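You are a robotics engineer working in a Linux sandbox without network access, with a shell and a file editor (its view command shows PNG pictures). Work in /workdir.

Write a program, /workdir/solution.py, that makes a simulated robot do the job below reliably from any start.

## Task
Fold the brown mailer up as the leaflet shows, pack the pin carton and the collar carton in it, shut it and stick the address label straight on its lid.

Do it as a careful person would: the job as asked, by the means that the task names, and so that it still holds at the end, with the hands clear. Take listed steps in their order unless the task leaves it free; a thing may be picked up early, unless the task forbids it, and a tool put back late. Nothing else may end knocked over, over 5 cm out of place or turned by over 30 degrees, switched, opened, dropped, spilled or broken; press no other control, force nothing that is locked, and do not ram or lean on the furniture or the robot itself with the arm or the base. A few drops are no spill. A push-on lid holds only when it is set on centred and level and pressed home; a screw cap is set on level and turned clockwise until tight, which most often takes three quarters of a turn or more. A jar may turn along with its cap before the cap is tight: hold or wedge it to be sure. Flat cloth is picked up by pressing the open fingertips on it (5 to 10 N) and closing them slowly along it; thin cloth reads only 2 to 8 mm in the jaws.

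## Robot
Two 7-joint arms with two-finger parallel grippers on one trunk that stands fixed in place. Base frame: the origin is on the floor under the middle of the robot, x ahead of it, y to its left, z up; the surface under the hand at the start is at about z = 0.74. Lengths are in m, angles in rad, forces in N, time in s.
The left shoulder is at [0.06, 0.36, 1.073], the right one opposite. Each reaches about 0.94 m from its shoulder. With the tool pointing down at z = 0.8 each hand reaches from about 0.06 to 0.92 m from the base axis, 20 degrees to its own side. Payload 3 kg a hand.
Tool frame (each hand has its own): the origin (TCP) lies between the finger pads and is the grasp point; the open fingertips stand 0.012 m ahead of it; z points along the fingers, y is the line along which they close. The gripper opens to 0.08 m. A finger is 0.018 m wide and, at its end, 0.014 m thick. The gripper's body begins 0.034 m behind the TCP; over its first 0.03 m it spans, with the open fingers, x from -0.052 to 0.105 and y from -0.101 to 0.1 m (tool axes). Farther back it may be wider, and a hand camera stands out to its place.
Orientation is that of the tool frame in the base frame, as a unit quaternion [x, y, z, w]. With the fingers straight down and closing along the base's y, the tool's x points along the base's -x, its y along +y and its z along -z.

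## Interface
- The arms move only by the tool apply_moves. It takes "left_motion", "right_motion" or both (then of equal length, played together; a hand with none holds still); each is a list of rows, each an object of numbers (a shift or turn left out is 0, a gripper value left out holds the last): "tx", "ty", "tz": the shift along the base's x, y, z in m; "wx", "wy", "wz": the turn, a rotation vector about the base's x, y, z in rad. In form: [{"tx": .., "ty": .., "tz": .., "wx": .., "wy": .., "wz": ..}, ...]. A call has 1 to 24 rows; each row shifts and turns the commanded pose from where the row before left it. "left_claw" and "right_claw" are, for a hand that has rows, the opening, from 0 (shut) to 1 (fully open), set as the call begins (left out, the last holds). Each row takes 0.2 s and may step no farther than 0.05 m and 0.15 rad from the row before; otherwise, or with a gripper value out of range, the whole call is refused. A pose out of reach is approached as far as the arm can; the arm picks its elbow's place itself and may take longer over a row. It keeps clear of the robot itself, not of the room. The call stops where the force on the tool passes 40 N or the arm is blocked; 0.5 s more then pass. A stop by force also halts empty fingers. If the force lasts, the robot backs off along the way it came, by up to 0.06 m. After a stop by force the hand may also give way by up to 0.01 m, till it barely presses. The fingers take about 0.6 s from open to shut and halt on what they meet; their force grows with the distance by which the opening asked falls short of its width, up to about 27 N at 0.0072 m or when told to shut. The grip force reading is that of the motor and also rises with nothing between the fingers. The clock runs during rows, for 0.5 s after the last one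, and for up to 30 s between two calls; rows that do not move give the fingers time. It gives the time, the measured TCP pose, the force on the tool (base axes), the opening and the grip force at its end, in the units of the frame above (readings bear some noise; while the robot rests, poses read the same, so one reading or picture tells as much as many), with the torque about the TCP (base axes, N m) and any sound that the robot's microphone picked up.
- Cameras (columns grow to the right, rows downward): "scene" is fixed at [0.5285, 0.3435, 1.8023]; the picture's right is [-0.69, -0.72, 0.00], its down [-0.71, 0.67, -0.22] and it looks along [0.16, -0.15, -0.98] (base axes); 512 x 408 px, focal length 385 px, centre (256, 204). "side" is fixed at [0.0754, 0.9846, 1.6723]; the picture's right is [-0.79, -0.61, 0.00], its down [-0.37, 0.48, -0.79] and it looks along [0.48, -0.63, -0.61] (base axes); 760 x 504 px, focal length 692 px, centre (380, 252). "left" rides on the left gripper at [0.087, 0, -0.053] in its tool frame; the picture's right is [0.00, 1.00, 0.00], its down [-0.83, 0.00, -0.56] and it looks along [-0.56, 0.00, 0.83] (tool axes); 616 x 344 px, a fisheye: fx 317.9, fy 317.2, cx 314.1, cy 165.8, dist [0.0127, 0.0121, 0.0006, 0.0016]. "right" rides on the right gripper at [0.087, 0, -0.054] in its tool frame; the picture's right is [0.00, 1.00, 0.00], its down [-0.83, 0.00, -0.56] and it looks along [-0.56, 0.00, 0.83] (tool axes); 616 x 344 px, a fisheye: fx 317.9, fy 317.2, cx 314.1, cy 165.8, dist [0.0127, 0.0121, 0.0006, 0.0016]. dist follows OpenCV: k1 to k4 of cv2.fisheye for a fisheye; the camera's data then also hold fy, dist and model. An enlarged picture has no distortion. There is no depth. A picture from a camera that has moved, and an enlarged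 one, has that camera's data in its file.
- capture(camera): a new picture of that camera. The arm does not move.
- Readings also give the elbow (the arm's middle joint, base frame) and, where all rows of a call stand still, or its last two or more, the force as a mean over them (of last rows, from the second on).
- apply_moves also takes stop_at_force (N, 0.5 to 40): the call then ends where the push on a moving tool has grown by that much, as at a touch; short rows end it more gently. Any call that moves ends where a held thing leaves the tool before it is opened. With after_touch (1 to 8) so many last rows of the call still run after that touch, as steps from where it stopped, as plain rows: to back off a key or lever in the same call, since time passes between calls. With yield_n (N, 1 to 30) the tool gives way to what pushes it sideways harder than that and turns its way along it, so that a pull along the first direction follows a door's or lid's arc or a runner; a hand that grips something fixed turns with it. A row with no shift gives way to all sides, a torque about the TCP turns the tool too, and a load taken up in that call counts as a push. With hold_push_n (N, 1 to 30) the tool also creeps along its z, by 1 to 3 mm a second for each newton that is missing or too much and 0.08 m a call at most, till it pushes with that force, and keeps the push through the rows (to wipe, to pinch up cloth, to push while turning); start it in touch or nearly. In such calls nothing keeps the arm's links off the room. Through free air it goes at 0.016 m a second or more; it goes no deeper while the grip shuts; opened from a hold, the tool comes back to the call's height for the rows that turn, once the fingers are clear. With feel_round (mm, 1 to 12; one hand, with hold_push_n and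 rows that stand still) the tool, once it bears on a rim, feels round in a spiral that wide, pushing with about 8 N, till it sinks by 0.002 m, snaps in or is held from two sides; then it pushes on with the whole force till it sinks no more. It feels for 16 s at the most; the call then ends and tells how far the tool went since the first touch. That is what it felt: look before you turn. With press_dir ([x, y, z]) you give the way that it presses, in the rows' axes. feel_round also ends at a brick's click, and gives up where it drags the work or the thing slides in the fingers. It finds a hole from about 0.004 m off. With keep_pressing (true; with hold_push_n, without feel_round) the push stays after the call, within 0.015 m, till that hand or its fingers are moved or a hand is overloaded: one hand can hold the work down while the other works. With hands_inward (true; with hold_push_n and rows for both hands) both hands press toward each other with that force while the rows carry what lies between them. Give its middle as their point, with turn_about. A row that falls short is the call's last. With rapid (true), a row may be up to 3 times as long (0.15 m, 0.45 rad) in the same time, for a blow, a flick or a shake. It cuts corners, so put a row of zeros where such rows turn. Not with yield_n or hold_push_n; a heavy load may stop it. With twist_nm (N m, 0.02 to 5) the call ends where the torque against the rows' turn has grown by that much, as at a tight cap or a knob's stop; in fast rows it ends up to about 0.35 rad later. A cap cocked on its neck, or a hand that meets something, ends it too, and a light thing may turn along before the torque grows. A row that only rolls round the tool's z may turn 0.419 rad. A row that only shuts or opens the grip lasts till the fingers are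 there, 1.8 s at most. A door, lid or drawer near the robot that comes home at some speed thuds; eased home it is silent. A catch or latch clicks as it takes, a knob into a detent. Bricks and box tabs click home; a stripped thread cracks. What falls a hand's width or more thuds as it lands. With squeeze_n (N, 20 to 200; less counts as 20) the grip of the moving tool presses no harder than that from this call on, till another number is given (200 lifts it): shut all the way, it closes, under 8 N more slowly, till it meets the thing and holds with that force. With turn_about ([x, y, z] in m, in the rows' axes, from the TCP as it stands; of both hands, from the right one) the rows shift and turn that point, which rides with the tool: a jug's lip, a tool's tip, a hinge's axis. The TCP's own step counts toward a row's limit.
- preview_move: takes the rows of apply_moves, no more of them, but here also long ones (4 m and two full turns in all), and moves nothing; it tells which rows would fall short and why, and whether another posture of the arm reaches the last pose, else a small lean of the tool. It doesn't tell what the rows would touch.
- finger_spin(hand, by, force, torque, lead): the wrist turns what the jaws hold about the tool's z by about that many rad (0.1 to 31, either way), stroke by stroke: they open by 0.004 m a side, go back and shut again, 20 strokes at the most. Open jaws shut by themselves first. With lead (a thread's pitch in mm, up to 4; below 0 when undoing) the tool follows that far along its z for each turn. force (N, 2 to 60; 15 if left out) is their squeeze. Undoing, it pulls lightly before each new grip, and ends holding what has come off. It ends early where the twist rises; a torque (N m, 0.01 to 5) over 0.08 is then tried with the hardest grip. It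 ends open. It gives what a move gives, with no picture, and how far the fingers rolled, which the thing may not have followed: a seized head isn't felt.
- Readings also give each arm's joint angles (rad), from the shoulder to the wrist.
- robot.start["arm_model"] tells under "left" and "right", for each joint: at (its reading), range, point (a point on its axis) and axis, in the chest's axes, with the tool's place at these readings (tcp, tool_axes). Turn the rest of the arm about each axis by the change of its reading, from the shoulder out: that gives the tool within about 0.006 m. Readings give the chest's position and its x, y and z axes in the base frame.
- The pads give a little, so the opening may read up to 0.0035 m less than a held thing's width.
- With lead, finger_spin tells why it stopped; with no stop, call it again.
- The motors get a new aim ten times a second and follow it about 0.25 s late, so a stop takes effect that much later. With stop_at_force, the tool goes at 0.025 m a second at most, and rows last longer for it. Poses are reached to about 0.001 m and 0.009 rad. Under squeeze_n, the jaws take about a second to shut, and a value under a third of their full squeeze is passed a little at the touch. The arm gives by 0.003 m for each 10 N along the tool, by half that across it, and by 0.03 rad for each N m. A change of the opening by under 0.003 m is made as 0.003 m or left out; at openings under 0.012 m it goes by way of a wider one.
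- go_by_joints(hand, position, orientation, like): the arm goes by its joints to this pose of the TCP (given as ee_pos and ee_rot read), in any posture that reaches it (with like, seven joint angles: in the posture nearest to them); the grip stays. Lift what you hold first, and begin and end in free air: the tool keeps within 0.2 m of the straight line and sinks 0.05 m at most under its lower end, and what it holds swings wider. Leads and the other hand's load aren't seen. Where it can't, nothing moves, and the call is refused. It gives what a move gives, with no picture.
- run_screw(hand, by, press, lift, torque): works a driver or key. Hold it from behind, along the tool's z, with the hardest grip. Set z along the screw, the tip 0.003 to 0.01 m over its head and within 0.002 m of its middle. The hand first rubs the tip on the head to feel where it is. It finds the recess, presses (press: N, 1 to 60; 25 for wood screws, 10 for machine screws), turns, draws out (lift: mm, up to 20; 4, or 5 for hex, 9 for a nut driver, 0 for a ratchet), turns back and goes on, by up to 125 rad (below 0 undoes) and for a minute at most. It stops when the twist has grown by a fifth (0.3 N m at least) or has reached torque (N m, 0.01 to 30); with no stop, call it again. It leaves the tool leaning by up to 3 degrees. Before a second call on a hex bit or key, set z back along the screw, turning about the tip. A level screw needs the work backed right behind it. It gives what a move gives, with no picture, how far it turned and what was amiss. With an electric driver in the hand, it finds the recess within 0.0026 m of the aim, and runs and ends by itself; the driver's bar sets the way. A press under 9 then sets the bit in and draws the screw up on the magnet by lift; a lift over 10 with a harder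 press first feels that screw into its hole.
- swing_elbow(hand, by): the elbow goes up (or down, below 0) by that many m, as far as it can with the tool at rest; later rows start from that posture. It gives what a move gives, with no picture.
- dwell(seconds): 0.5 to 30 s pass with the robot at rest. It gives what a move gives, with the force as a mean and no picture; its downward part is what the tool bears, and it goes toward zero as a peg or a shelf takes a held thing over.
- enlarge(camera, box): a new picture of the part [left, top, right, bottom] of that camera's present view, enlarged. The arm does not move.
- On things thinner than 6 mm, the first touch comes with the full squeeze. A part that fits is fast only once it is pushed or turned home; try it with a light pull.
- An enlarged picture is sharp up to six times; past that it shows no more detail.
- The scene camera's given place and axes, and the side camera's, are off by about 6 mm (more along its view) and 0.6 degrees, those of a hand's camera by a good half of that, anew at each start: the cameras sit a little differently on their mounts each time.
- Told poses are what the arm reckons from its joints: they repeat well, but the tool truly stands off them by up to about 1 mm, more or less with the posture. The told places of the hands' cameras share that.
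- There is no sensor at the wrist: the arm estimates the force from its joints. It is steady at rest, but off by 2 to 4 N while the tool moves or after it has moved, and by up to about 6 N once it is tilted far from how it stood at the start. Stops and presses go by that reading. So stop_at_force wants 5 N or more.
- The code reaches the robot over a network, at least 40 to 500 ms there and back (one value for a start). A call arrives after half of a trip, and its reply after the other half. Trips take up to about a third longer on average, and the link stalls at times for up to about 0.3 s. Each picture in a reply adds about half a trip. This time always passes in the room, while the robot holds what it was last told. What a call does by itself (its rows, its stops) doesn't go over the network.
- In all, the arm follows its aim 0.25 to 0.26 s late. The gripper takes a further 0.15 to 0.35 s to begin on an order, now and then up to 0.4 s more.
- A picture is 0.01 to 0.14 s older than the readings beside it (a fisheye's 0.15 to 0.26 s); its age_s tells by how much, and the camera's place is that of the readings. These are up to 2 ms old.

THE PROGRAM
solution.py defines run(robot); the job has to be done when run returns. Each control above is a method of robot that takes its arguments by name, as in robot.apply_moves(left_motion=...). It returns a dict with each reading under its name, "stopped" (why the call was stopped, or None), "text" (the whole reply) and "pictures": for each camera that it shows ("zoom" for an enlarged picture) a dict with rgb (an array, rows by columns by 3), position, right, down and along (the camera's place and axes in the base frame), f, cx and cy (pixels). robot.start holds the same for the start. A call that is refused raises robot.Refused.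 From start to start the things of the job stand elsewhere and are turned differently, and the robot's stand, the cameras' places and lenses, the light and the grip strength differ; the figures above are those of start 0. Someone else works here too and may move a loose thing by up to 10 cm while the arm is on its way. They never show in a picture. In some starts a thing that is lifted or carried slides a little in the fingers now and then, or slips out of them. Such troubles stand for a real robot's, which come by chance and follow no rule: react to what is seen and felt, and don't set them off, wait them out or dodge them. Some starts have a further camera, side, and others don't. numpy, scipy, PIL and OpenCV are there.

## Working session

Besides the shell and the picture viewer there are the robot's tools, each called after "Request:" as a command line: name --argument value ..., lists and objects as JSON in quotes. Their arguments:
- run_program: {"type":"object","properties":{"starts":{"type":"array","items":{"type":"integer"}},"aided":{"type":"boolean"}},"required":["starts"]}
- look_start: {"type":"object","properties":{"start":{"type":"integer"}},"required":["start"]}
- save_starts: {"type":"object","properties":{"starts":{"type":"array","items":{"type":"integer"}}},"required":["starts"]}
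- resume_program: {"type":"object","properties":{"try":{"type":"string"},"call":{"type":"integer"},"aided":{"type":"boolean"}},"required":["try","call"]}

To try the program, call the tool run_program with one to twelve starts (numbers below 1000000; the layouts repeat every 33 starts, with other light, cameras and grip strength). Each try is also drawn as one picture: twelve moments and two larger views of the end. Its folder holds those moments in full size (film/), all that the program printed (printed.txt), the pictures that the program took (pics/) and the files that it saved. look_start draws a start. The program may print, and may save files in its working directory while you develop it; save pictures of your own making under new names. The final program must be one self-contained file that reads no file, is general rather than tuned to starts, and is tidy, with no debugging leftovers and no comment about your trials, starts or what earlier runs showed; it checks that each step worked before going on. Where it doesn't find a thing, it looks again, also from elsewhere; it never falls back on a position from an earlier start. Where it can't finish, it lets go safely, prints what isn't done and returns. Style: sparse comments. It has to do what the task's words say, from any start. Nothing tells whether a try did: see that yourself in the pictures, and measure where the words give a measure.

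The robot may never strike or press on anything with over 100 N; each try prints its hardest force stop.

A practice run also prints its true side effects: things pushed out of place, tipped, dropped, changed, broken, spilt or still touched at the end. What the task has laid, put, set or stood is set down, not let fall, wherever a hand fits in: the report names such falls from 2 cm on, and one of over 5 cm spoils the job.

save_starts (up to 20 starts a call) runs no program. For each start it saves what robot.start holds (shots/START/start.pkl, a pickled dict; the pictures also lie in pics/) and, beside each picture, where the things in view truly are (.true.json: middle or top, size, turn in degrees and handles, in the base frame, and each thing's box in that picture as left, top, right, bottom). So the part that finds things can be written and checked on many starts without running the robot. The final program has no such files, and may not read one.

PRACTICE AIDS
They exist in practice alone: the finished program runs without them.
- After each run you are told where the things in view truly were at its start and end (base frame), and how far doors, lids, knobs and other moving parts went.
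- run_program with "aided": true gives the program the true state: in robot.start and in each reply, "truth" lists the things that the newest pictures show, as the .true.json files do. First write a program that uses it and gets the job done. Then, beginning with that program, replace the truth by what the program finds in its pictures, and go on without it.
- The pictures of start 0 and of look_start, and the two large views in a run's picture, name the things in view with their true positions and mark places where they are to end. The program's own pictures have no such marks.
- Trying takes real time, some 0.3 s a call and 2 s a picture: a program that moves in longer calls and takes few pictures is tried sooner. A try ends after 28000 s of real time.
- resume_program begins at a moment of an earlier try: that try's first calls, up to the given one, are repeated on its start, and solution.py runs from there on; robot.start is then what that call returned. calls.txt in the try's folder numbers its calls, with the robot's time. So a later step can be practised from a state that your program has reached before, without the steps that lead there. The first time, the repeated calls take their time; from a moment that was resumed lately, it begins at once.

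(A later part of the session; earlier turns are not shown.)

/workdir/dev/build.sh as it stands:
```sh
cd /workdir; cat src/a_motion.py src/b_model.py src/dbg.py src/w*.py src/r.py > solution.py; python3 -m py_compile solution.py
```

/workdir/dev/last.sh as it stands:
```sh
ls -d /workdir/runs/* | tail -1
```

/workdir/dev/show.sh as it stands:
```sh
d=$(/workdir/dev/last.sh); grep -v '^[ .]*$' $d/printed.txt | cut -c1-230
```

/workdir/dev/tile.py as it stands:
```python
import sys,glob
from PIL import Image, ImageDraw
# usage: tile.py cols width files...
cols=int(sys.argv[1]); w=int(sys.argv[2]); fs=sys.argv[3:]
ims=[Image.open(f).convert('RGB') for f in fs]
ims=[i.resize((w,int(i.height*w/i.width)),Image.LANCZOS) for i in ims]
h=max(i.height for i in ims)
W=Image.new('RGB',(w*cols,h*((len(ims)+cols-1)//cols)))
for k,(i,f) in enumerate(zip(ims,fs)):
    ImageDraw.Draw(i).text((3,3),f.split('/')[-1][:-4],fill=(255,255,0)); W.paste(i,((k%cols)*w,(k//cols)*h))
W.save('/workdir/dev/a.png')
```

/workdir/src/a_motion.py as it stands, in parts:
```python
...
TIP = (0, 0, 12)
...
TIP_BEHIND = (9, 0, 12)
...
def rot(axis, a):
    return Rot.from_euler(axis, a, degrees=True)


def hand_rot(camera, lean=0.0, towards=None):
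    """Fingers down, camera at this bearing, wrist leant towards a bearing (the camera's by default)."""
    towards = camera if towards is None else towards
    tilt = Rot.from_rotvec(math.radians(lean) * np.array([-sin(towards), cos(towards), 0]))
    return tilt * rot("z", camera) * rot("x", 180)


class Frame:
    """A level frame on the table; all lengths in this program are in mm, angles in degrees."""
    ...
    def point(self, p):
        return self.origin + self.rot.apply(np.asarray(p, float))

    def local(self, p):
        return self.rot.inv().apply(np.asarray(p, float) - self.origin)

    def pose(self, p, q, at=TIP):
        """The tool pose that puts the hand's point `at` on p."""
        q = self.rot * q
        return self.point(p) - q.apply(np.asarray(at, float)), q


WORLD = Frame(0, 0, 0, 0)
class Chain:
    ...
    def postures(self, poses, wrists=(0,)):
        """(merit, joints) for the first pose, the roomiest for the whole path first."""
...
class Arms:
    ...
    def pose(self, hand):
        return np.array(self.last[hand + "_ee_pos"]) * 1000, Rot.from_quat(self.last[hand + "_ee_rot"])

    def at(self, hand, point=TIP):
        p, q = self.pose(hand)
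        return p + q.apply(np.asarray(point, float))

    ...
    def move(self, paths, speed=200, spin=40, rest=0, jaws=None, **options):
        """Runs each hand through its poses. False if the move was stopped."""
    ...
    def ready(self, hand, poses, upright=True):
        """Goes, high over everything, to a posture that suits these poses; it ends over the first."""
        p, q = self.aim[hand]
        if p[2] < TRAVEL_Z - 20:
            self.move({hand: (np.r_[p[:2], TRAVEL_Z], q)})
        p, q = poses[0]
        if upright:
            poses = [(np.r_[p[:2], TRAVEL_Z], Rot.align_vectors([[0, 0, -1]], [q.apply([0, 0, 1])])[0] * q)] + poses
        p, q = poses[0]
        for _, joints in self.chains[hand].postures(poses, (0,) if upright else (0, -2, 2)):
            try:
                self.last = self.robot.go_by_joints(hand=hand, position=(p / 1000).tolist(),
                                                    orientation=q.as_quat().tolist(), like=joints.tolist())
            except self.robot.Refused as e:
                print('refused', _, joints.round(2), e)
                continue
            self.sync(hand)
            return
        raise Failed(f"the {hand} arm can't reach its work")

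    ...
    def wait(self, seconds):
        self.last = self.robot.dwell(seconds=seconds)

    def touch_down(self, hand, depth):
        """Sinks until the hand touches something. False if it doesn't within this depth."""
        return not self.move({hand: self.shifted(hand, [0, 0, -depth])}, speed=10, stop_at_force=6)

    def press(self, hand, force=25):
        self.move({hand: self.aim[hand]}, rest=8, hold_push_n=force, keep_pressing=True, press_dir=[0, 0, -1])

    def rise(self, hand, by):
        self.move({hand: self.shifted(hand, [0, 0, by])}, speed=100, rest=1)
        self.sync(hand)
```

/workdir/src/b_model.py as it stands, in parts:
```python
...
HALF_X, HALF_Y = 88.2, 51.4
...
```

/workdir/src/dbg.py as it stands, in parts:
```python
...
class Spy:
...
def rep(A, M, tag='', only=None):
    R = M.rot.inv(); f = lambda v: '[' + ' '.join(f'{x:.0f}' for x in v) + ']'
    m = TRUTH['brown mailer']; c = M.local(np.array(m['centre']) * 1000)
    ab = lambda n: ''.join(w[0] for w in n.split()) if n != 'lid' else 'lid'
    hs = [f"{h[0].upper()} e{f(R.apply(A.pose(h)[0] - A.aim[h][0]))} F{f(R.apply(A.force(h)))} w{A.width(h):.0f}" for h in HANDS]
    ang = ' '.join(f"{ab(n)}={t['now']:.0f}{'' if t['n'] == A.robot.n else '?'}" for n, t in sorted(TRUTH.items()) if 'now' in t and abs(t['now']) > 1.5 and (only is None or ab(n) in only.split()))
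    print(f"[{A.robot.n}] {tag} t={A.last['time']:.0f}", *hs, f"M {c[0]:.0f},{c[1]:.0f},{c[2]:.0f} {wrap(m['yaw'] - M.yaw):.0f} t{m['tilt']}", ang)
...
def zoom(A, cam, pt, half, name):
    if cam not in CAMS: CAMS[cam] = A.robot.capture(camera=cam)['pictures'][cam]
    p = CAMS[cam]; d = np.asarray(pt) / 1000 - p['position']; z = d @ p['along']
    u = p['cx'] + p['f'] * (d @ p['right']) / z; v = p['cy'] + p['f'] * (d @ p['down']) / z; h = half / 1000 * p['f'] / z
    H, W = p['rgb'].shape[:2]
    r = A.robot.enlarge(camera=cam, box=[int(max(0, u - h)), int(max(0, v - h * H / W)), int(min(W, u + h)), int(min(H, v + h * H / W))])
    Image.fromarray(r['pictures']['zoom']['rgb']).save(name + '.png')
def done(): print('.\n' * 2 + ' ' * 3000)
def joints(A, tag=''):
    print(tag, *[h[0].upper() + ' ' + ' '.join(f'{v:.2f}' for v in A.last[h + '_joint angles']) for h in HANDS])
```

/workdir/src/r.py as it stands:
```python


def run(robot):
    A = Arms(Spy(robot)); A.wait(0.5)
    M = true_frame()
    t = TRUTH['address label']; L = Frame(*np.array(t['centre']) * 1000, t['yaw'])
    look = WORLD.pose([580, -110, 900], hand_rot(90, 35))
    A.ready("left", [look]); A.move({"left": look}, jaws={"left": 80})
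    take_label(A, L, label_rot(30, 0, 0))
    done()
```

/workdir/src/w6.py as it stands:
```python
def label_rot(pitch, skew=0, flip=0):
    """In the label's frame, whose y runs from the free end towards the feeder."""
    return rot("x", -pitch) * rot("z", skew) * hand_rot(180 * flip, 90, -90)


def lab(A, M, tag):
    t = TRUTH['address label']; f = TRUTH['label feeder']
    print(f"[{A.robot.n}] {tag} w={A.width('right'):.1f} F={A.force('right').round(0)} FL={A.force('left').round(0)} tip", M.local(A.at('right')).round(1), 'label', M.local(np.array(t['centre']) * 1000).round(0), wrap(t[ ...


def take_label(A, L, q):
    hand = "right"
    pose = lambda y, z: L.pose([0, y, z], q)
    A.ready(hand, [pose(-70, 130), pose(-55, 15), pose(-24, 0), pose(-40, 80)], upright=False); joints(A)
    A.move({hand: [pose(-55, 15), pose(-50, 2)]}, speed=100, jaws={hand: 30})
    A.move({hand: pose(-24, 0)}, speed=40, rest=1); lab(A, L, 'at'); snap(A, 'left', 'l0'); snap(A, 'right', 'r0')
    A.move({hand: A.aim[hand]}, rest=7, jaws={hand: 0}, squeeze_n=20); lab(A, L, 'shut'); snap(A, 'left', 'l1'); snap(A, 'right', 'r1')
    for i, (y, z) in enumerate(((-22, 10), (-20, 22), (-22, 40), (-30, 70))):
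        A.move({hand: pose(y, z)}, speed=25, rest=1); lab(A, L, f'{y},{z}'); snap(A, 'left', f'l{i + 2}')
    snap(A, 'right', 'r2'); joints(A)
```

Request:
resume_program --try "035_start8" --call 339 --aided true

```text
start 8: the program crashed; ended at 849 s after 14 calls; force stops 0; side effects: none; picture: runs/036_start8/film.png
truly, at the start (base frame, m): brown mailer middle [0.588, 0.051, 0.741], turned -1.0 degrees; pin carton middle [0.532, 0.484, 0.75], turned -138.0 degrees; brown mailer inside top [0.588, 0.055, 0.743], turned -1.0 degrees; collar carton middle [0.434, 0.456, 0.749], turned 104.0 degrees; address label middle [0.576, -0.245, 0.815], turned -90.0 degrees; brown mailer left front ear middle [0.479, -0.029, 0.741], turned to -0.0 degrees (shut 90.0, open 0.0); brown mailer tuck flap middle [0.592, 0.293, 0.741], turned to -0.0 degrees (shut 90.0, open 0.0); brown mailer front wall middle [0.587, -0.031, 0.741], turned to 0.0 degrees (shut 90.0, open 0.0); brown mailer left outer wall middle [0.468, 0.053, 0.741], turned to -0.0 degrees (shut 90.0, open 0.0); brown mailer left wall top middle [0.433, 0.054, 0.741], turned to -0.0 degrees (shut 90.0, open 0.0); brown mailer left lid wing middle [0.49, 0.217, 0.741], turned to 0.0 degrees (shut 90.0, open 0.0); brown mailer lid middle [0.59, 0.216, 0.741], turned to -0.0 degrees (shut 90.0, open 0.0); brown mailer left inner wall middle [0.399, 0.054, 0.741], turned to -0.0 degrees (shut 90.0, open 0.0); brown mailer right front ear middle [0.694, -0.032, 0.741], turned to -0.0 degrees (shut 90.0, open 0.0); brown mailer left back ear middle [0.482, 0.134, 0.741], turned to 0.0 degrees (shut 90.0, open 0.0); label feeder middle [0.621, -0.245, 0.777], turned -90.0 degrees
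truly, at the end (base frame, m): brown mailer middle [0.571, 0.172, 0.741], turned -90.0 degrees; pin carton middle [0.575, 0.195, 0.753], turned 0.0 degrees; collar carton middle [0.574, 0.145, 0.752], turned -179.0 degrees; address label middle [0.576, -0.245, 0.815], turned -90.0 degrees; brown mailer left wall top middle [0.571, 0.257, 0.804], turned to 92.9 degrees (shut 90.0, open 0.0); brown mailer right wall top middle [0.572, 0.087, 0.804], turned to 91.6 degrees (shut 90.0, open 0.0); brown mailer left outer wall middle [0.571, 0.26, 0.773], turned to 89.6 degrees (shut 90.0, open 0.0); brown mailer right outer wall middle [0.572, 0.083, 0.773], turned to 89.6 degrees (shut 90.0, open 0.0); brown mailer left lid wing middle [0.573, 0.247, 0.779], turned to 93.1 degrees (shut 90.0, open 0.0); brown mailer left inner wall middle [0.571, 0.253, 0.774], turned to 86.5 degrees (shut 90.0, open 0.0); brown mailer right inner wall middle [0.572, 0.09, 0.774], turned to 87.7 degrees (shut 90.0, open 0.0); label feeder middle [0.621, -0.245, 0.777], turned -90.0 degrees; brown mailer lid middle [0.572, 0.172, 0.802], turned to 91.5 degrees (shut 90.0, open 0.0); brown mailer front wall middle [0.52, 0.171, 0.773], turned to 89.2 degrees (shut 90.0, open 0.0); brown mailer tuck flap middle [0.523, 0.171, 0.772], turned to 88.1 degrees (shut 90.0, open 0.0); brown mailer back wall middle [0.622, 0.172, 0.773], turned to 91.2 degrees (shut 90.0, open 0.0)
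truly, parts that move: brown mailer left front ear turns from 90 (shut) to 0 (open) degrees: -0 at the start, -0 to -0 on the way, -0 at the end; brown mailer tuck flap turns from 90 (shut) to 0 (open) degrees: -0 at the start, -0 to 116 on the way, 88.1 at the end; brown mailer front wall turns from 90 (shut) to 0 (open) degrees: 0 at the start, 0 to 89.5 on the way, 89.2 at the end; brown mailer left outer wall turns from 90 (shut) to 0 (open) degrees: -0 at the start, -0 to 89.6 on the way, 89.6 at the end; brown mailer left wall top turns from 90 (shut) to 0 (open) degrees: -0 at the start, -0 to 93 on the way, 92.9 at the end; brown mailer left lid wing turns from 90 (shut) to 0 (open) degrees: 0 at the start, 0 to 93.2 on the way, 93.1 at the end; brown mailer lid turns from 90 (shut) to 0 (open) degrees: -0 at the start, -1.1 to 91.5 on the way, 91.5 at the end; brown mailer left inner wall turns from 90 (shut) to 0 (open) degrees: -0 at the start, -0 to 86.5 on the way, 86.5 at the end
refused 0.45204189948036355 [ 0.42  0.51  0.4   1.42 -0.2   1.25 -0.73] it found no way there; nothing moved
refused 0.4381103408940411 [ 0.24  0.56  0.64  1.42 -0.34  1.27 -0.66] it found no way there; nothing moved
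refused 0.43443738139881455 [ 0.61  0.48  0.15  1.43 -0.07  1.24 -0.8 ] it found no way there; nothing moved
refused 0.41395456252284607 [ 0.81  0.48 -0.11  1.43  0.05  1.24 -0.87] it found no way there; nothing moved
refused 0.4090564153295149 [ 0.09  0.65  0.88  1.41 -0.5   1.32 -0.58] it found no way there; nothing moved
refused 0.38451169228413445 [ 1.    0.5  -0.36  1.42  0.18  1.25 -0.94] it found no way there; nothing moved
refused 0.36857928280000124 [-0.02  0.77  1.1   1.39 -0.68  1.39 -0.49] it found no way there; nothing moved
refused 0.3582972602742861 [ 1.18  0.55 -0.6   1.42  0.32  1.27 -1.01] it found no way there; nothing moved
refused 0.33365708004262956 [ 1.34  0.63 -0.84  1.41  0.47  1.31 -1.1 ] it found no way there; nothing moved
refused 0.3094035023568537 [ 1.46  0.75 -1.06  1.4   0.65  1.37 -1.18] it found no way there; nothing moved
refused 0.30542097556025427 [-0.09  0.91  1.3   1.37 -0.87  1.48 -0.42] it found no way there; nothing moved
refused 0.284555422825427 [ 1.54  0.89 -1.27  1.38  0.84  1.46 -1.26] it found no way there; nothing moved
refused 0.04456793383449778 [-0.12  1.08  1.49  1.36 -1.07  1.6  -0.35] it found no way there; nothing moved
Traceback (most recent call last):
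  File "solution.py", line 735, in run
    A.ready("left", [look]); A.move({"left": look}, jaws={"left": 80})
    ~~~~~~~^^^^^^^^^^^^^^^^
  File "solution.py", line 226, in ready
    raise Failed(f"the {hand} arm can't reach its work")
<run_path>.Failed: the left arm can't reach its work
```

```bash
cd /workdir; bash dev/show.sh; d=$(bash dev/last.sh); python3 dev/tile.py 3 460 $d/l?.png $d/r?.png
```

```text
refused 0.45204189948036355 [ 0.42  0.51  0.4   1.42 -0.2   1.25 -0.73] it found no way there; nothing moved
refused 0.4381103408940411 [ 0.24  0.56  0.64  1.42 -0.34  1.27 -0.66] it found no way there; nothing moved
refused 0.43443738139881455 [ 0.61  0.48  0.15  1.43 -0.07  1.24 -0.8 ] it found no way there; nothing moved
refused 0.41395456252284607 [ 0.81  0.48 -0.11  1.43  0.05  1.24 -0.87] it found no way there; nothing moved
refused 0.4090564153295149 [ 0.09  0.65  0.88  1.41 -0.5   1.32 -0.58] it found no way there; nothing moved
refused 0.38451169228413445 [ 1.    0.5  -0.36  1.42  0.18  1.25 -0.94] it found no way there; nothing moved
refused 0.36857928280000124 [-0.02  0.77  1.1   1.39 -0.68  1.39 -0.49] it found no way there; nothing moved
refused 0.3582972602742861 [ 1.18  0.55 -0.6   1.42  0.32  1.27 -1.01] it found no way there; nothing moved
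refused 0.33365708004262956 [ 1.34  0.63 -0.84  1.41  0.47  1.31 -1.1 ] it found no way there; nothing moved
refused 0.3094035023568537 [ 1.46  0.75 -1.06  1.4   0.65  1.37 -1.18] it found no way there; nothing moved
refused 0.30542097556025427 [-0.09  0.91  1.3   1.37 -0.87  1.48 -0.42] it found no way there; nothing moved
refused 0.284555422825427 [ 1.54  0.89 -1.27  1.38  0.84  1.46 -1.26] it found no way there; nothing moved
refused 0.04456793383449778 [-0.12  1.08  1.49  1.36 -1.07  1.6  -0.35] it found no way there; nothing moved
Traceback (most recent call last):
  File "solution.py", line 735, in run
    A.ready("left", [look]); A.move({"left": look}, jaws={"left": 80})
    ~~~~~~~^^^^^^^^^^^^^^^^
  File "solution.py", line 226, in ready
    raise Failed(f"the {hand} arm can't reach its work")
<run_path>.Failed: the left arm can't reach its workTraceback (most recent call last):
  File "/workdir/dev/tile.py", line 5, in <module>
    ims=[Image.open(f).convert('RGB') for f in fs]
         ~~~~~~~~~~^^^
    fp = builtins.open(filename, "rb")
FileNotFoundError: [Errno 2] No such file or directory: '/workdir/runs/036_start8/l?.png'
```

View /workdir/dev/a.png

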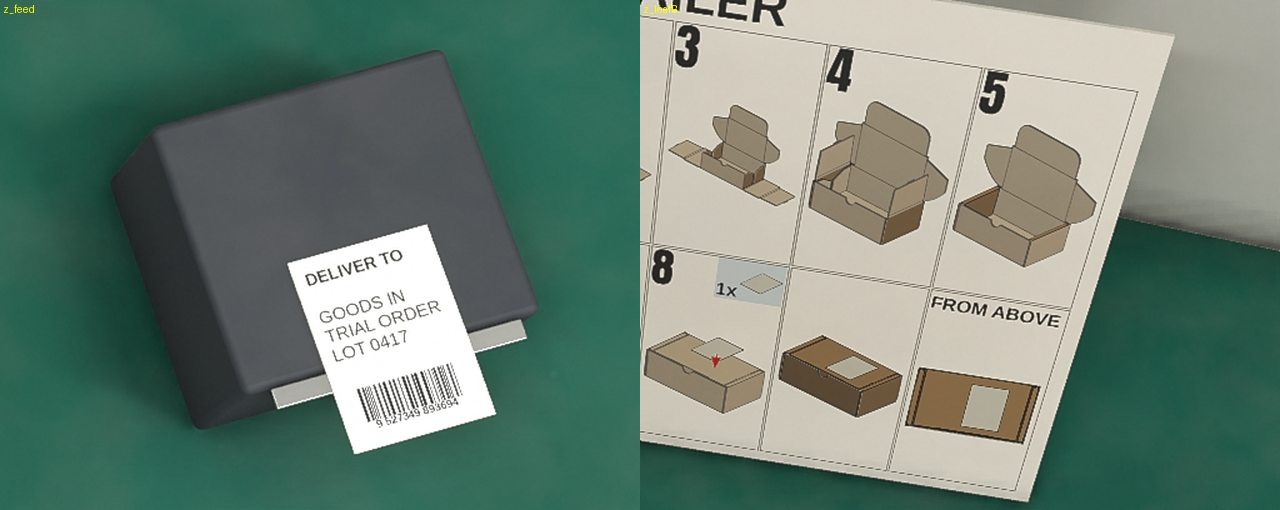

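```bash
cd /workdir; python3 - <<'E'
s=open('src/w6.py').read()
s=s.replace("upright=False); joints(A)\n","upright=False); joints(A)\n    look = WORLD.pose([600, -70, 900], hand_rot(90, 35))\n    A.ready('left', [look]); A.move({'left': look}, jaws={'left': 80})\n")
open('src/w6.py','w').write(s)
s=open('src/r.py').read()
s='\n'.join(l for l in s.split('\n') if 'look' not in l)
open('src/r.py','w').write(s)
s=open('src/a_motion.py').read()
s=s.replace("postures(poses, (0,) if upright else (0, -2, 2)):","postures(poses, (0,) if upright else (0, -2, 2))[:12:2]:").replace("print('refused', _, joints.round(2), e)","print('refused', joints.round(1), e)")
open('src/a_motion.py','w').write(s)
E
bash dev/build.sh
```

```text
(no output)
```

Request:
resume_program --try "035_start8" --call 339 --aided true

```text
start 8: the program ran to its end; ended at 875 s after 20 calls; force stops 0; side effects: pk label is still touched; picture: runs/037_start8/film.png
truly, at the start (base frame, m): brown mailer middle [0.588, 0.051, 0.741], turned -1.0 degrees; pin carton middle [0.532, 0.484, 0.75], turned -138.0 degrees; brown mailer inside top [0.588, 0.055, 0.743], turned -1.0 degrees; collar carton middle [0.434, 0.456, 0.749], turned 104.0 degrees; address label middle [0.576, -0.245, 0.815], turned -90.0 degrees; brown mailer left front ear middle [0.479, -0.029, 0.741], turned to -0.0 degrees (shut 90.0, open 0.0); brown mailer tuck flap middle [0.592, 0.293, 0.741], turned to -0.0 degrees (shut 90.0, open 0.0); brown mailer front wall middle [0.587, -0.031, 0.741], turned to 0.0 degrees (shut 90.0, open 0.0); brown mailer left outer wall middle [0.468, 0.053, 0.741], turned to -0.0 degrees (shut 90.0, open 0.0); brown mailer left wall top middle [0.433, 0.054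, 0.741], turned to -0.0 degrees (shut 90.0, open 0.0); brown mailer left lid wing middle [0.49, 0.217, 0.741], turned to 0.0 degrees (shut 90.0, open 0.0); brown mailer lid middle [0.59, 0.216, 0.741], turned to -0.0 degrees (shut 90.0, open 0.0); brown mailer left inner wall middle [0.399, 0.054, 0.741], turned to -0.0 degrees (shut 90.0, open 0.0); brown mailer right front ear middle [0.694, -0.032, 0.741], turned to -0.0 degrees (shut 90.0, open 0.0); brown mailer left back ear middle [0.482, 0.134, 0.741], turned to 0.0 degrees (shut 90.0, open 0.0); label feeder middle [0.621, -0.245, 0.777], turned -90.0 degrees
truly, at the end (base frame, m): address label middle [0.565, -0.245, 0.874], turned -90.0 degrees; label feeder middle [0.621, -0.245, 0.777], turned -90.0 degrees; brown mailer right wall top middle [0.572, 0.087, 0.804], turned to 91.6 degrees (shut 90.0, open 0.0); brown mailer right outer wall middle [0.572, 0.083, 0.773], turned to 89.6 degrees (shut 90.0, open 0.0); brown mailer right inner wall middle [0.572, 0.09, 0.774], turned to 87.7 degrees (shut 90.0, open 0.0); brown mailer lid middle [0.572, 0.172, 0.802], turned to 91.5 degrees (shut 90.0, open 0.0); brown mailer back wall middle [0.622, 0.172, 0.773], turned to 91.2 degrees (shut 90.0, open 0.0); brown mailer front wall middle [0.52, 0.171, 0.773], turned to 89.2 degrees (shut 90.0, open 0.0); brown mailer left lid wing middle [0.573, 0.247, 0.779], turned to 93.1 degrees (shut 90.0, open 0.0); brown mailer left wall top middle [0.571, 0.257, 0.804], turned to 92.9 degrees (shut 90.0, open 0.0); brown mailer left outer wall middle [0.571, 0.26, 0.773], turned to 89.6 degrees (shut 90.0, open 0.0); leaflet middle [0.924, 0.1, 0.873], turned -90.0 degrees
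truly, parts that move: brown mailer left front ear turns from 90 (shut) to 0 (open) degrees: -0 at the start, -0 to -0 on the way, -0 at the end; brown mailer tuck flap turns from 90 (shut) to 0 (open) degrees: -0 at the start, -0 to 88.1 on the way, 88.1 at the end; brown mailer front wall turns from 90 (shut) to 0 (open) degrees: 0 at the start, 0 to 89.2 on the way, 89.2 at the end; brown mailer left outer wall turns from 90 (shut) to 0 (open) degrees: -0 at the start, -0 to 89.6 on the way, 89.6 at the end; brown mailer left wall top turns from 90 (shut) to 0 (open) degrees: -0 at the start, -0 to 92.9 on the way, 92.9 at the end; brown mailer left lid wing turns from 90 (shut) to 0 (open) degrees: 0 at the start, 0 to 93.1 on the way, 93.1 at the end; brown mailer lid turns from 90 (shut) to 0 (open) degrees: -0 at the start, -0 to 91.5 on the way, 91.5 at the end; brown mailer left inner wall turns from 90 (shut) to 0 (open) degrees: -0 at the start, -0 to 86.5 on the way, 86.5 at the end
```

```bash
cd /workdir; bash dev/show.sh | head -30; d=$(bash dev/last.sh); python3 dev/tile.py 3 460 $d/l?.png $d/r?.png 2>/dev/null
```

```text
 L 0.00 -0.23 -0.13 2.36 -0.04 1.01 -1.68 R 0.29 -0.17 -0.01 2.72 -2.60 0.50 1.23
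[6] at w=29.4 F=[-6.  0.  2.] FL=[ 1. -1.  1.] tip [ -0.1 -23.5   0.1] label [0. 0. 0.] 0.0 0 [0.815, 0.816]  feeder [0.621, -0.245, 0.777] -90.0
[9] shut w=0.5 F=[-3. -1. 11.] FL=[ 1. -1.  1.] tip [ -0.  -21.7   4.6] label [0. 1. 6.] 0.0 0 [0.815, 0.828]  feeder [0.621, -0.245, 0.777] -90.0
[12] -22,10 w=0.5 F=[-2. -0.  2.] FL=[ 1. -1.  1.] tip [ -0.2 -20.8  10.3] label [0. 2. 9.] 0.0 12 [0.815, 0.834]  feeder [0.621, -0.245, 0.777] -90.0
[14] -20,22 w=0.5 F=[-4.  1.  2.] FL=[ 1. -1.  1.] tip [  0.1 -18.8  22.4] label [ 0.  2. 16.] 0.0 23 [0.815, 0.847]  feeder [0.621, -0.245, 0.777] -90.0
[16] -22,40 w=0.5 F=[-4. -1.  2.] FL=[ 1. -2.  1.] tip [ -0.  -21.6  39.9] label [-0. -3. 28.] 0.0 34 [0.821, 0.864]  feeder [0.621, -0.245, 0.777] -90.0
[18] -30,70 w=0.5 F=[-4.  1.  2.] FL=[ 1. -1.  1.] tip [ -0.  -29.3  69.9] label [ -0. -11.  58.] 0.0 34 [0.851, 0.894]  feeder [0.621, -0.245, 0.777] -90.0
 L -0.15 0.70 0.82 1.93 0.12 0.40 -1.22 R 0.29 0.10 -0.01 2.60 -2.73 0.63 1.37
```

View /workdir/dev/a.png

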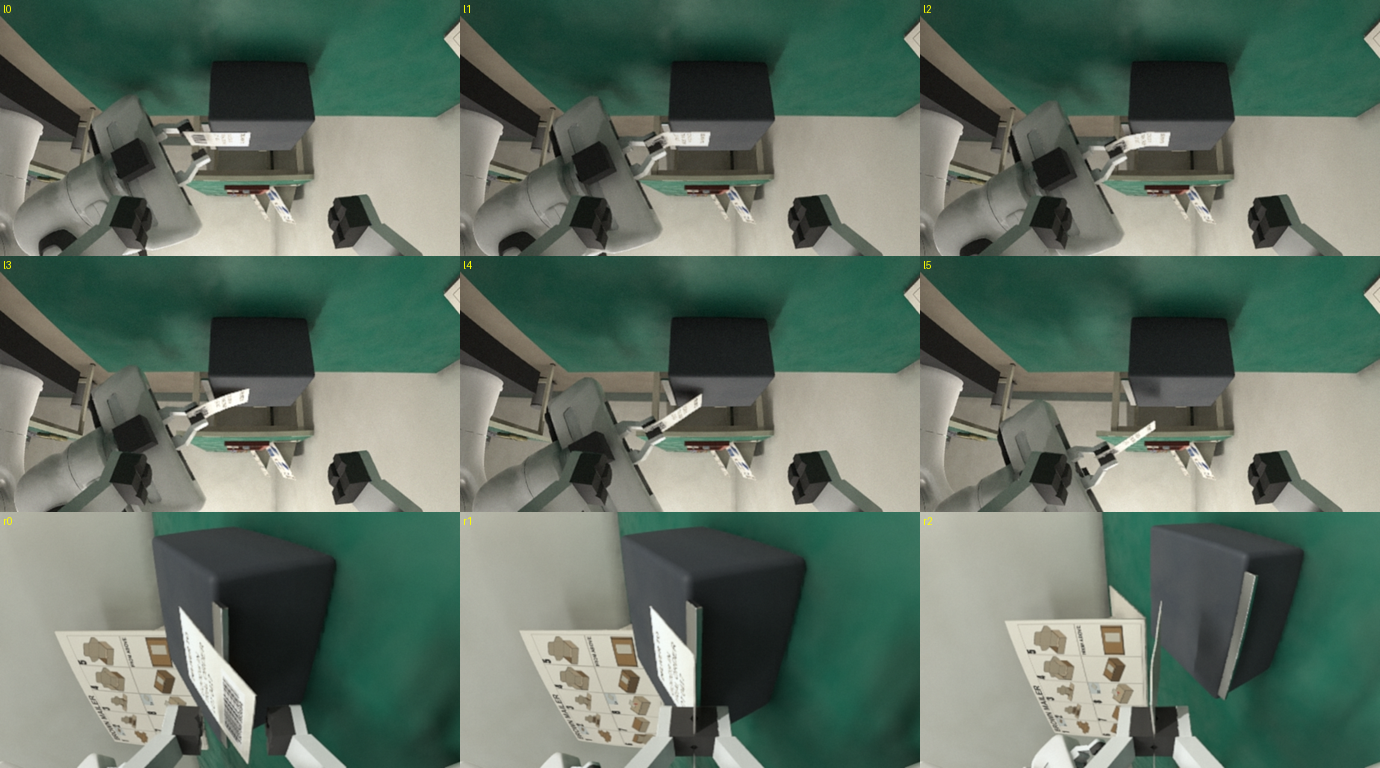

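```bash
cd /workdir; tail -1 runs/037_start8/calls.txt | cut -c1-60; cat >> src/w6.py <<'E'


def lid_z(y):
    return 66 - 0.045 * (HALF_Y - y)


def stick_label(A, M, q, x=17):
    pose = lambda y, h: M.pose([x, y, lid_z(y) + h], q)
    dab = lambda y, h, lean: M.pose([x, y, lid_z(y) + h], hand_rot(90, lean), TIP_BEHIND if lean else TIP)
    A.ready("left", [WORLD.pose([480, 520, 1000], hand_rot(90))])
    A.ready("right", [pose(-40, 200), pose(-10, 36), pose(-18, 14), pose(-70, 60)], upright=False); joints(A)
    A.move({"right": pose(-10, 45)}, speed=100, rest=2); lab(A, M, 'over'); zoom(A, 'side', M.point([0, 0, 70]), 110, 'z0')
    A.move({"right": [pose(-10, 34), pose(-14.5, 24), pose(-17.5, 15)]}, speed=15, rest=2); lab(A, M, 'laid'); zoom(A, 'side', M.point([0, 0, 70]), 110, 'z1')
    side = dab(50, 60, 25); side = side[0] + M.rot.apply([-150, 0, 0]), side[1]
    A.ready("left", [side, dab(36, 0, 25)])
    A.move({"left": [side, dab(50, 40, 25), dab(36, 5, 25)]}, speed=100, jaws={"left": 16})
    A.touch_down("left", 10); A.press("left", 10); lab(A, M, 'pressed'); zoom(A, 'side', M.point([0, 0, 70]), 110, 'z2')
    A.move({"right": pose(-13, 24)}, speed=20, jaws={"right": 16}, rest=2); lab(A, M, 'open')
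    A.move({"right": [pose(-35, 28), pose(-60, 36)]}, speed=20); lab(A, M, 'out'); zoom(A, 'side', M.point([0, 0, 70]), 110, 'z3')
    A.move({"right": pose(-70, 150)})
    A.ready("right", [WORLD.pose([480, -400, 1000], hand_rot(180))])
    A.rise("left", 20); lab(A, M, 'risen')
    for y in (32, 17, 2, -13, -28):
        A.move({"left": [dab(y, 12, 0), dab(y, 3, 0)]}, speed=60)
        A.move({"left": dab(y, -5, 0)}, speed=15, rest=3); lab(A, M, f'dab {y} {M.local(A.at("left"))[2]:.1f}')
        A.move({"left": dab(y, 12, 0)}, speed=60)
    A.ready("left", [WORLD.pose([480, 520, 1000], hand_rot(90))]); A.wait(5); lab(A, M, 'end'); zoom(A, 'side', M.point([0, 0, 70]), 110, 'z4'); zoom(A, 'scene', M.point([0, 0, 70]), 130, 'z5')
E
cat > src/r.py <<'E'


def run(robot):
    A = Arms(Spy(robot)); A.wait(0.5)
    M = Frame(571, 172, 740, -90)
    stick_label(A, M, label_rot(30, 0, 0))
    rep(A, M, 'end')
    done()
E
bash dev/build.sh
```

```text
359 875.1 s capture
```

Request:
resume_program --try "037_start8" --call 357 --aided true

```text
start 8: the program ran to its end; ended at 962 s after 43 calls; force stops 0; side effects: none; picture: runs/038_start8/film.png
truly, at the start (base frame, m): brown mailer middle [0.588, 0.051, 0.741], turned -1.0 degrees; pin carton middle [0.532, 0.484, 0.75], turned -138.0 degrees; brown mailer inside top [0.588, 0.055, 0.743], turned -1.0 degrees; collar carton middle [0.434, 0.456, 0.749], turned 104.0 degrees; address label middle [0.576, -0.245, 0.815], turned -90.0 degrees; brown mailer left front ear middle [0.479, -0.029, 0.741], turned to -0.0 degrees (shut 90.0, open 0.0); brown mailer tuck flap middle [0.592, 0.293, 0.741], turned to -0.0 degrees (shut 90.0, open 0.0); brown mailer front wall middle [0.587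, -0.031, 0.741], turned to 0.0 degrees (shut 90.0, open 0.0); brown mailer left outer wall middle [0.468, 0.053, 0.741], turned to -0.0 degrees (shut 90.0, open 0.0); brown mailer left wall top middle [0.433, 0.054, 0.741], turned to -0.0 degrees (shut 90.0, open 0.0); brown mailer left lid wing middle [0.49, 0.217, 0.741], turned to 0.0 degrees (shut 90.0, open 0.0); brown mailer lid middle [0.59, 0.216, 0.741], turned to -0.0 degrees (shut 90.0, open 0.0); brown mailer left inner wall middle [0.399, 0.054, 0.741], turned to -0.0 degrees (shut 90.0, open 0.0); brown mailer right front ear middle [0.694, -0.032, 0.741], turned to -0.0 degrees (shut 90.0, open 0.0); brown mailer left back ear middle [0.482, 0.134, 0.741], turned to 0.0 degrees (shut 90.0, open 0.0); label feeder middle [0.621, -0.245, 0.777], turned -90.0 degrees
truly, at the end (base frame, m): brown mailer middle [0.572, 0.171, 0.741], turned -90.0 degrees; address label middle [0.575, 0.155, 0.804], turned -90.0 degrees; label feeder middle [0.621, -0.245, 0.777], turned -90.0 degrees; brown mailer left wall top middle [0.572, 0.257, 0.804], turned to 92.7 degrees (shut 90.0, open 0.0); brown mailer left front ear middle [0.542, 0.256, 0.772], turned to 89.4 degrees (shut 90.0, open 0.0); brown mailer left outer wall middle [0.572, 0.26, 0.773], turned to 89.6 degrees (shut 90.0, open 0.0); brown mailer left inner wall middle [0.572, 0.253, 0.774], turned to 86.7 degrees (shut 90.0, open 0.0); brown mailer left lid wing middle [0.573, 0.247, 0.779], turned to 93.1 degrees (shut 90.0, open 0.0); brown mailer lid middle [0.572, 0.171, 0.802], turned to 91.5 degrees (shut 90.0, open 0.0)
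truly, parts that move: brown mailer left front ear turns from 90 (shut) to 0 (open) degrees: -0 at the start, -0 to 89.4 on the way, 89.4 at the end; brown mailer tuck flap turns from 90 (shut) to 0 (open) degrees: -0 at the start, -0 to 88.1 on the way, 88.1 at the end; brown mailer front wall turns from 90 (shut) to 0 (open) degrees: 0 at the start, 0 to 89.4 on the way, 89.2 at the end; brown mailer left outer wall turns from 90 (shut) to 0 (open) degrees: -0 at the start, -0 to 89.6 on the way, 89.6 at the end; brown mailer left wall top turns from 90 (shut) to 0 (open) degrees: -0 at the start, -0 to 92.9 on the way, 92.7 at the end; brown mailer left lid wing turns from 90 (shut) to 0 (open) degrees: 0 at the start, 0 to 93.1 on the way, 93.1 at the end; brown mailer lid turns from 90 (shut) to 0 (open) degrees: -0 at the start, -0 to 91.5 on the way, 91.5 at the end; brown mailer left inner wall turns from 90 (shut) to 0 (open) degrees: -0 at the start, -0 to 86.7 on the way, 86.7 at the end
```

```bash
cd /workdir; bash dev/show.sh | head -40 | sed 's/feeder.*//'; d=$(bash dev/last.sh); python3 dev/tile.py 3 460 $d/z?.png 2>/dev/null
```

```text
 L -0.47 -0.28 0.10 2.40 0.04 1.02 -1.96 R 1.02 0.36 -0.06 1.92 -1.48 0.78 0.52
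[6] over w=0.5 F=[-4. -0.  3.] FL=[ 1. -0. -1.] tip [ 17.2  -9.5 109.3] label [17.  9. 96.] -1.0 35 [0.815, 0.857]  
[9] laid w=0.5 F=[-6. -1.  2.] FL=[ 1. -0. -1.] tip [ 17.4 -17.5  78.8] label [17.  5. 76.] -1.0 14 [0.806, 0.827]  
[14] pressed w=0.5 F=[-4.  0.  1.] FL=[-3. -0. 10.] tip [ 17.  -16.4  78.4] label [16.  6. 76.] 0.0 20 [0.804, 0.827]  
[16] open w=16.4 F=[-4. -1.  1.] FL=[-3. -1. 10.] tip [ 17.6 -12.6  87.8] label [16.  6. 77.] 0.0 24 [0.804, 0.829]  
[17] out w=16.4 F=[-4. -1.  1.] FL=[-2. -1.  9.] tip [ 17.5 -59.3  97.5] label [16.  4. 65.] 0.0 1 [0.804, 0.806]  
   [20]> right hand out of reach, approached as far as the arm can: row 2 (row 2: the arm would meet the other arm; short by 0.035 m and 0.0 rad)
[22] risen w=16.4 F=[-0. -1. -1.] FL=[ 1. -2. -2.] tip [571.8 -90.9 307.8] label [16.  4. 64.] 0.0 3 [0.802, 0.806]  
[24] dab 32 66.3 w=16.4 F=[-1. -1. -0.] FL=[-4.  1. 15.] tip [571.9 -91.2 307.9] label [16.  5. 65.] 0.0 2 [0.803, 0.806]  
[27] dab 17 65.8 w=16.4 F=[-1. -1. -0.] FL=[-7.  1. 16.] tip [571.9 -91.4 308.1] label [17.  5. 65.] 0.0 2 [0.803, 0.806]  
[30] dab 2 65.0 w=16.4 F=[-2. -1. -0.] FL=[-8.  3. 16.] tip [571.9 -91.4 308.1] label [17.  4. 64.] 0.0 2 [0.802, 0.806]  
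[33] dab -13 64.3 w=16.4 F=[-2. -1.  0.] FL=[-5.  0. 14.] tip [571.9 -91.3 308. ] label [17.  4. 64.] 0.0 3 [0.802, 0.806]  
[36] dab -28 63.3 w=16.4 F=[-1. -1. -0.] FL=[-5.  0. 14.] tip [571.9 -91.3 308.1] label [17.  4. 64.] 0.0 3 [0.802, 0.806]  
[40] end w=16.4 F=[-0. -0. -0.] FL=[ 1. -0. -0.] tip [571.9 -91.  307.9] label [17.  4. 64.] 0.0 3 [0.802, 0.806]  
[43] end t=959 L e[0 0 0] F[0 1 -0] w17 R e[-0 0 -0] F[0 -1 -0] w16 M 1,1,1 0 t0 bw=91? fw=89? lfe=89 liw=87 llw=93 low=90 lwt=93 lid=92 rfe=89? riw=88? rlw=93? row=90? rwt=91? tf=88?
```

View /workdir/dev/a.png

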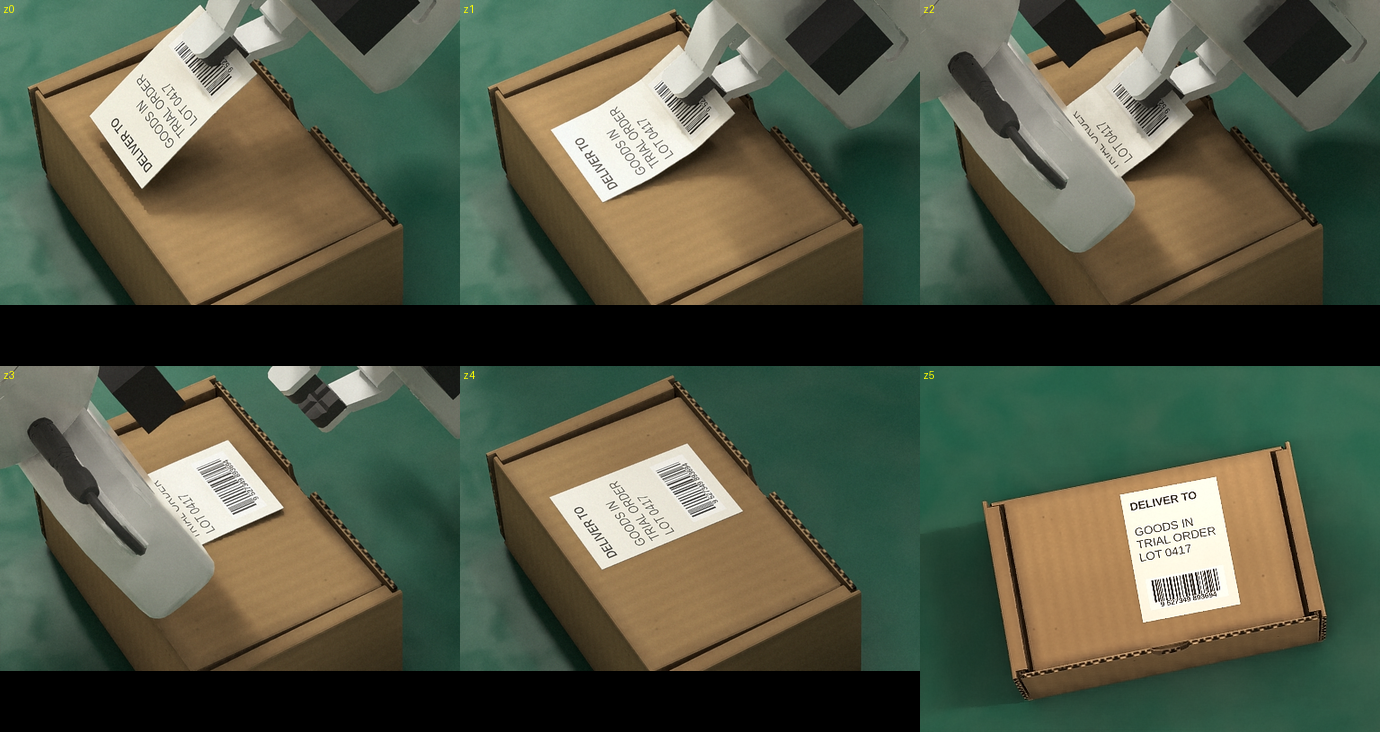

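```bash
cd /workdir; python3 -c "
from PIL import Image
Image.open('runs/038_start8/film.png').crop((0,600,1280,1000)).save('dev/b.png')"
```

```text
(no output)
```

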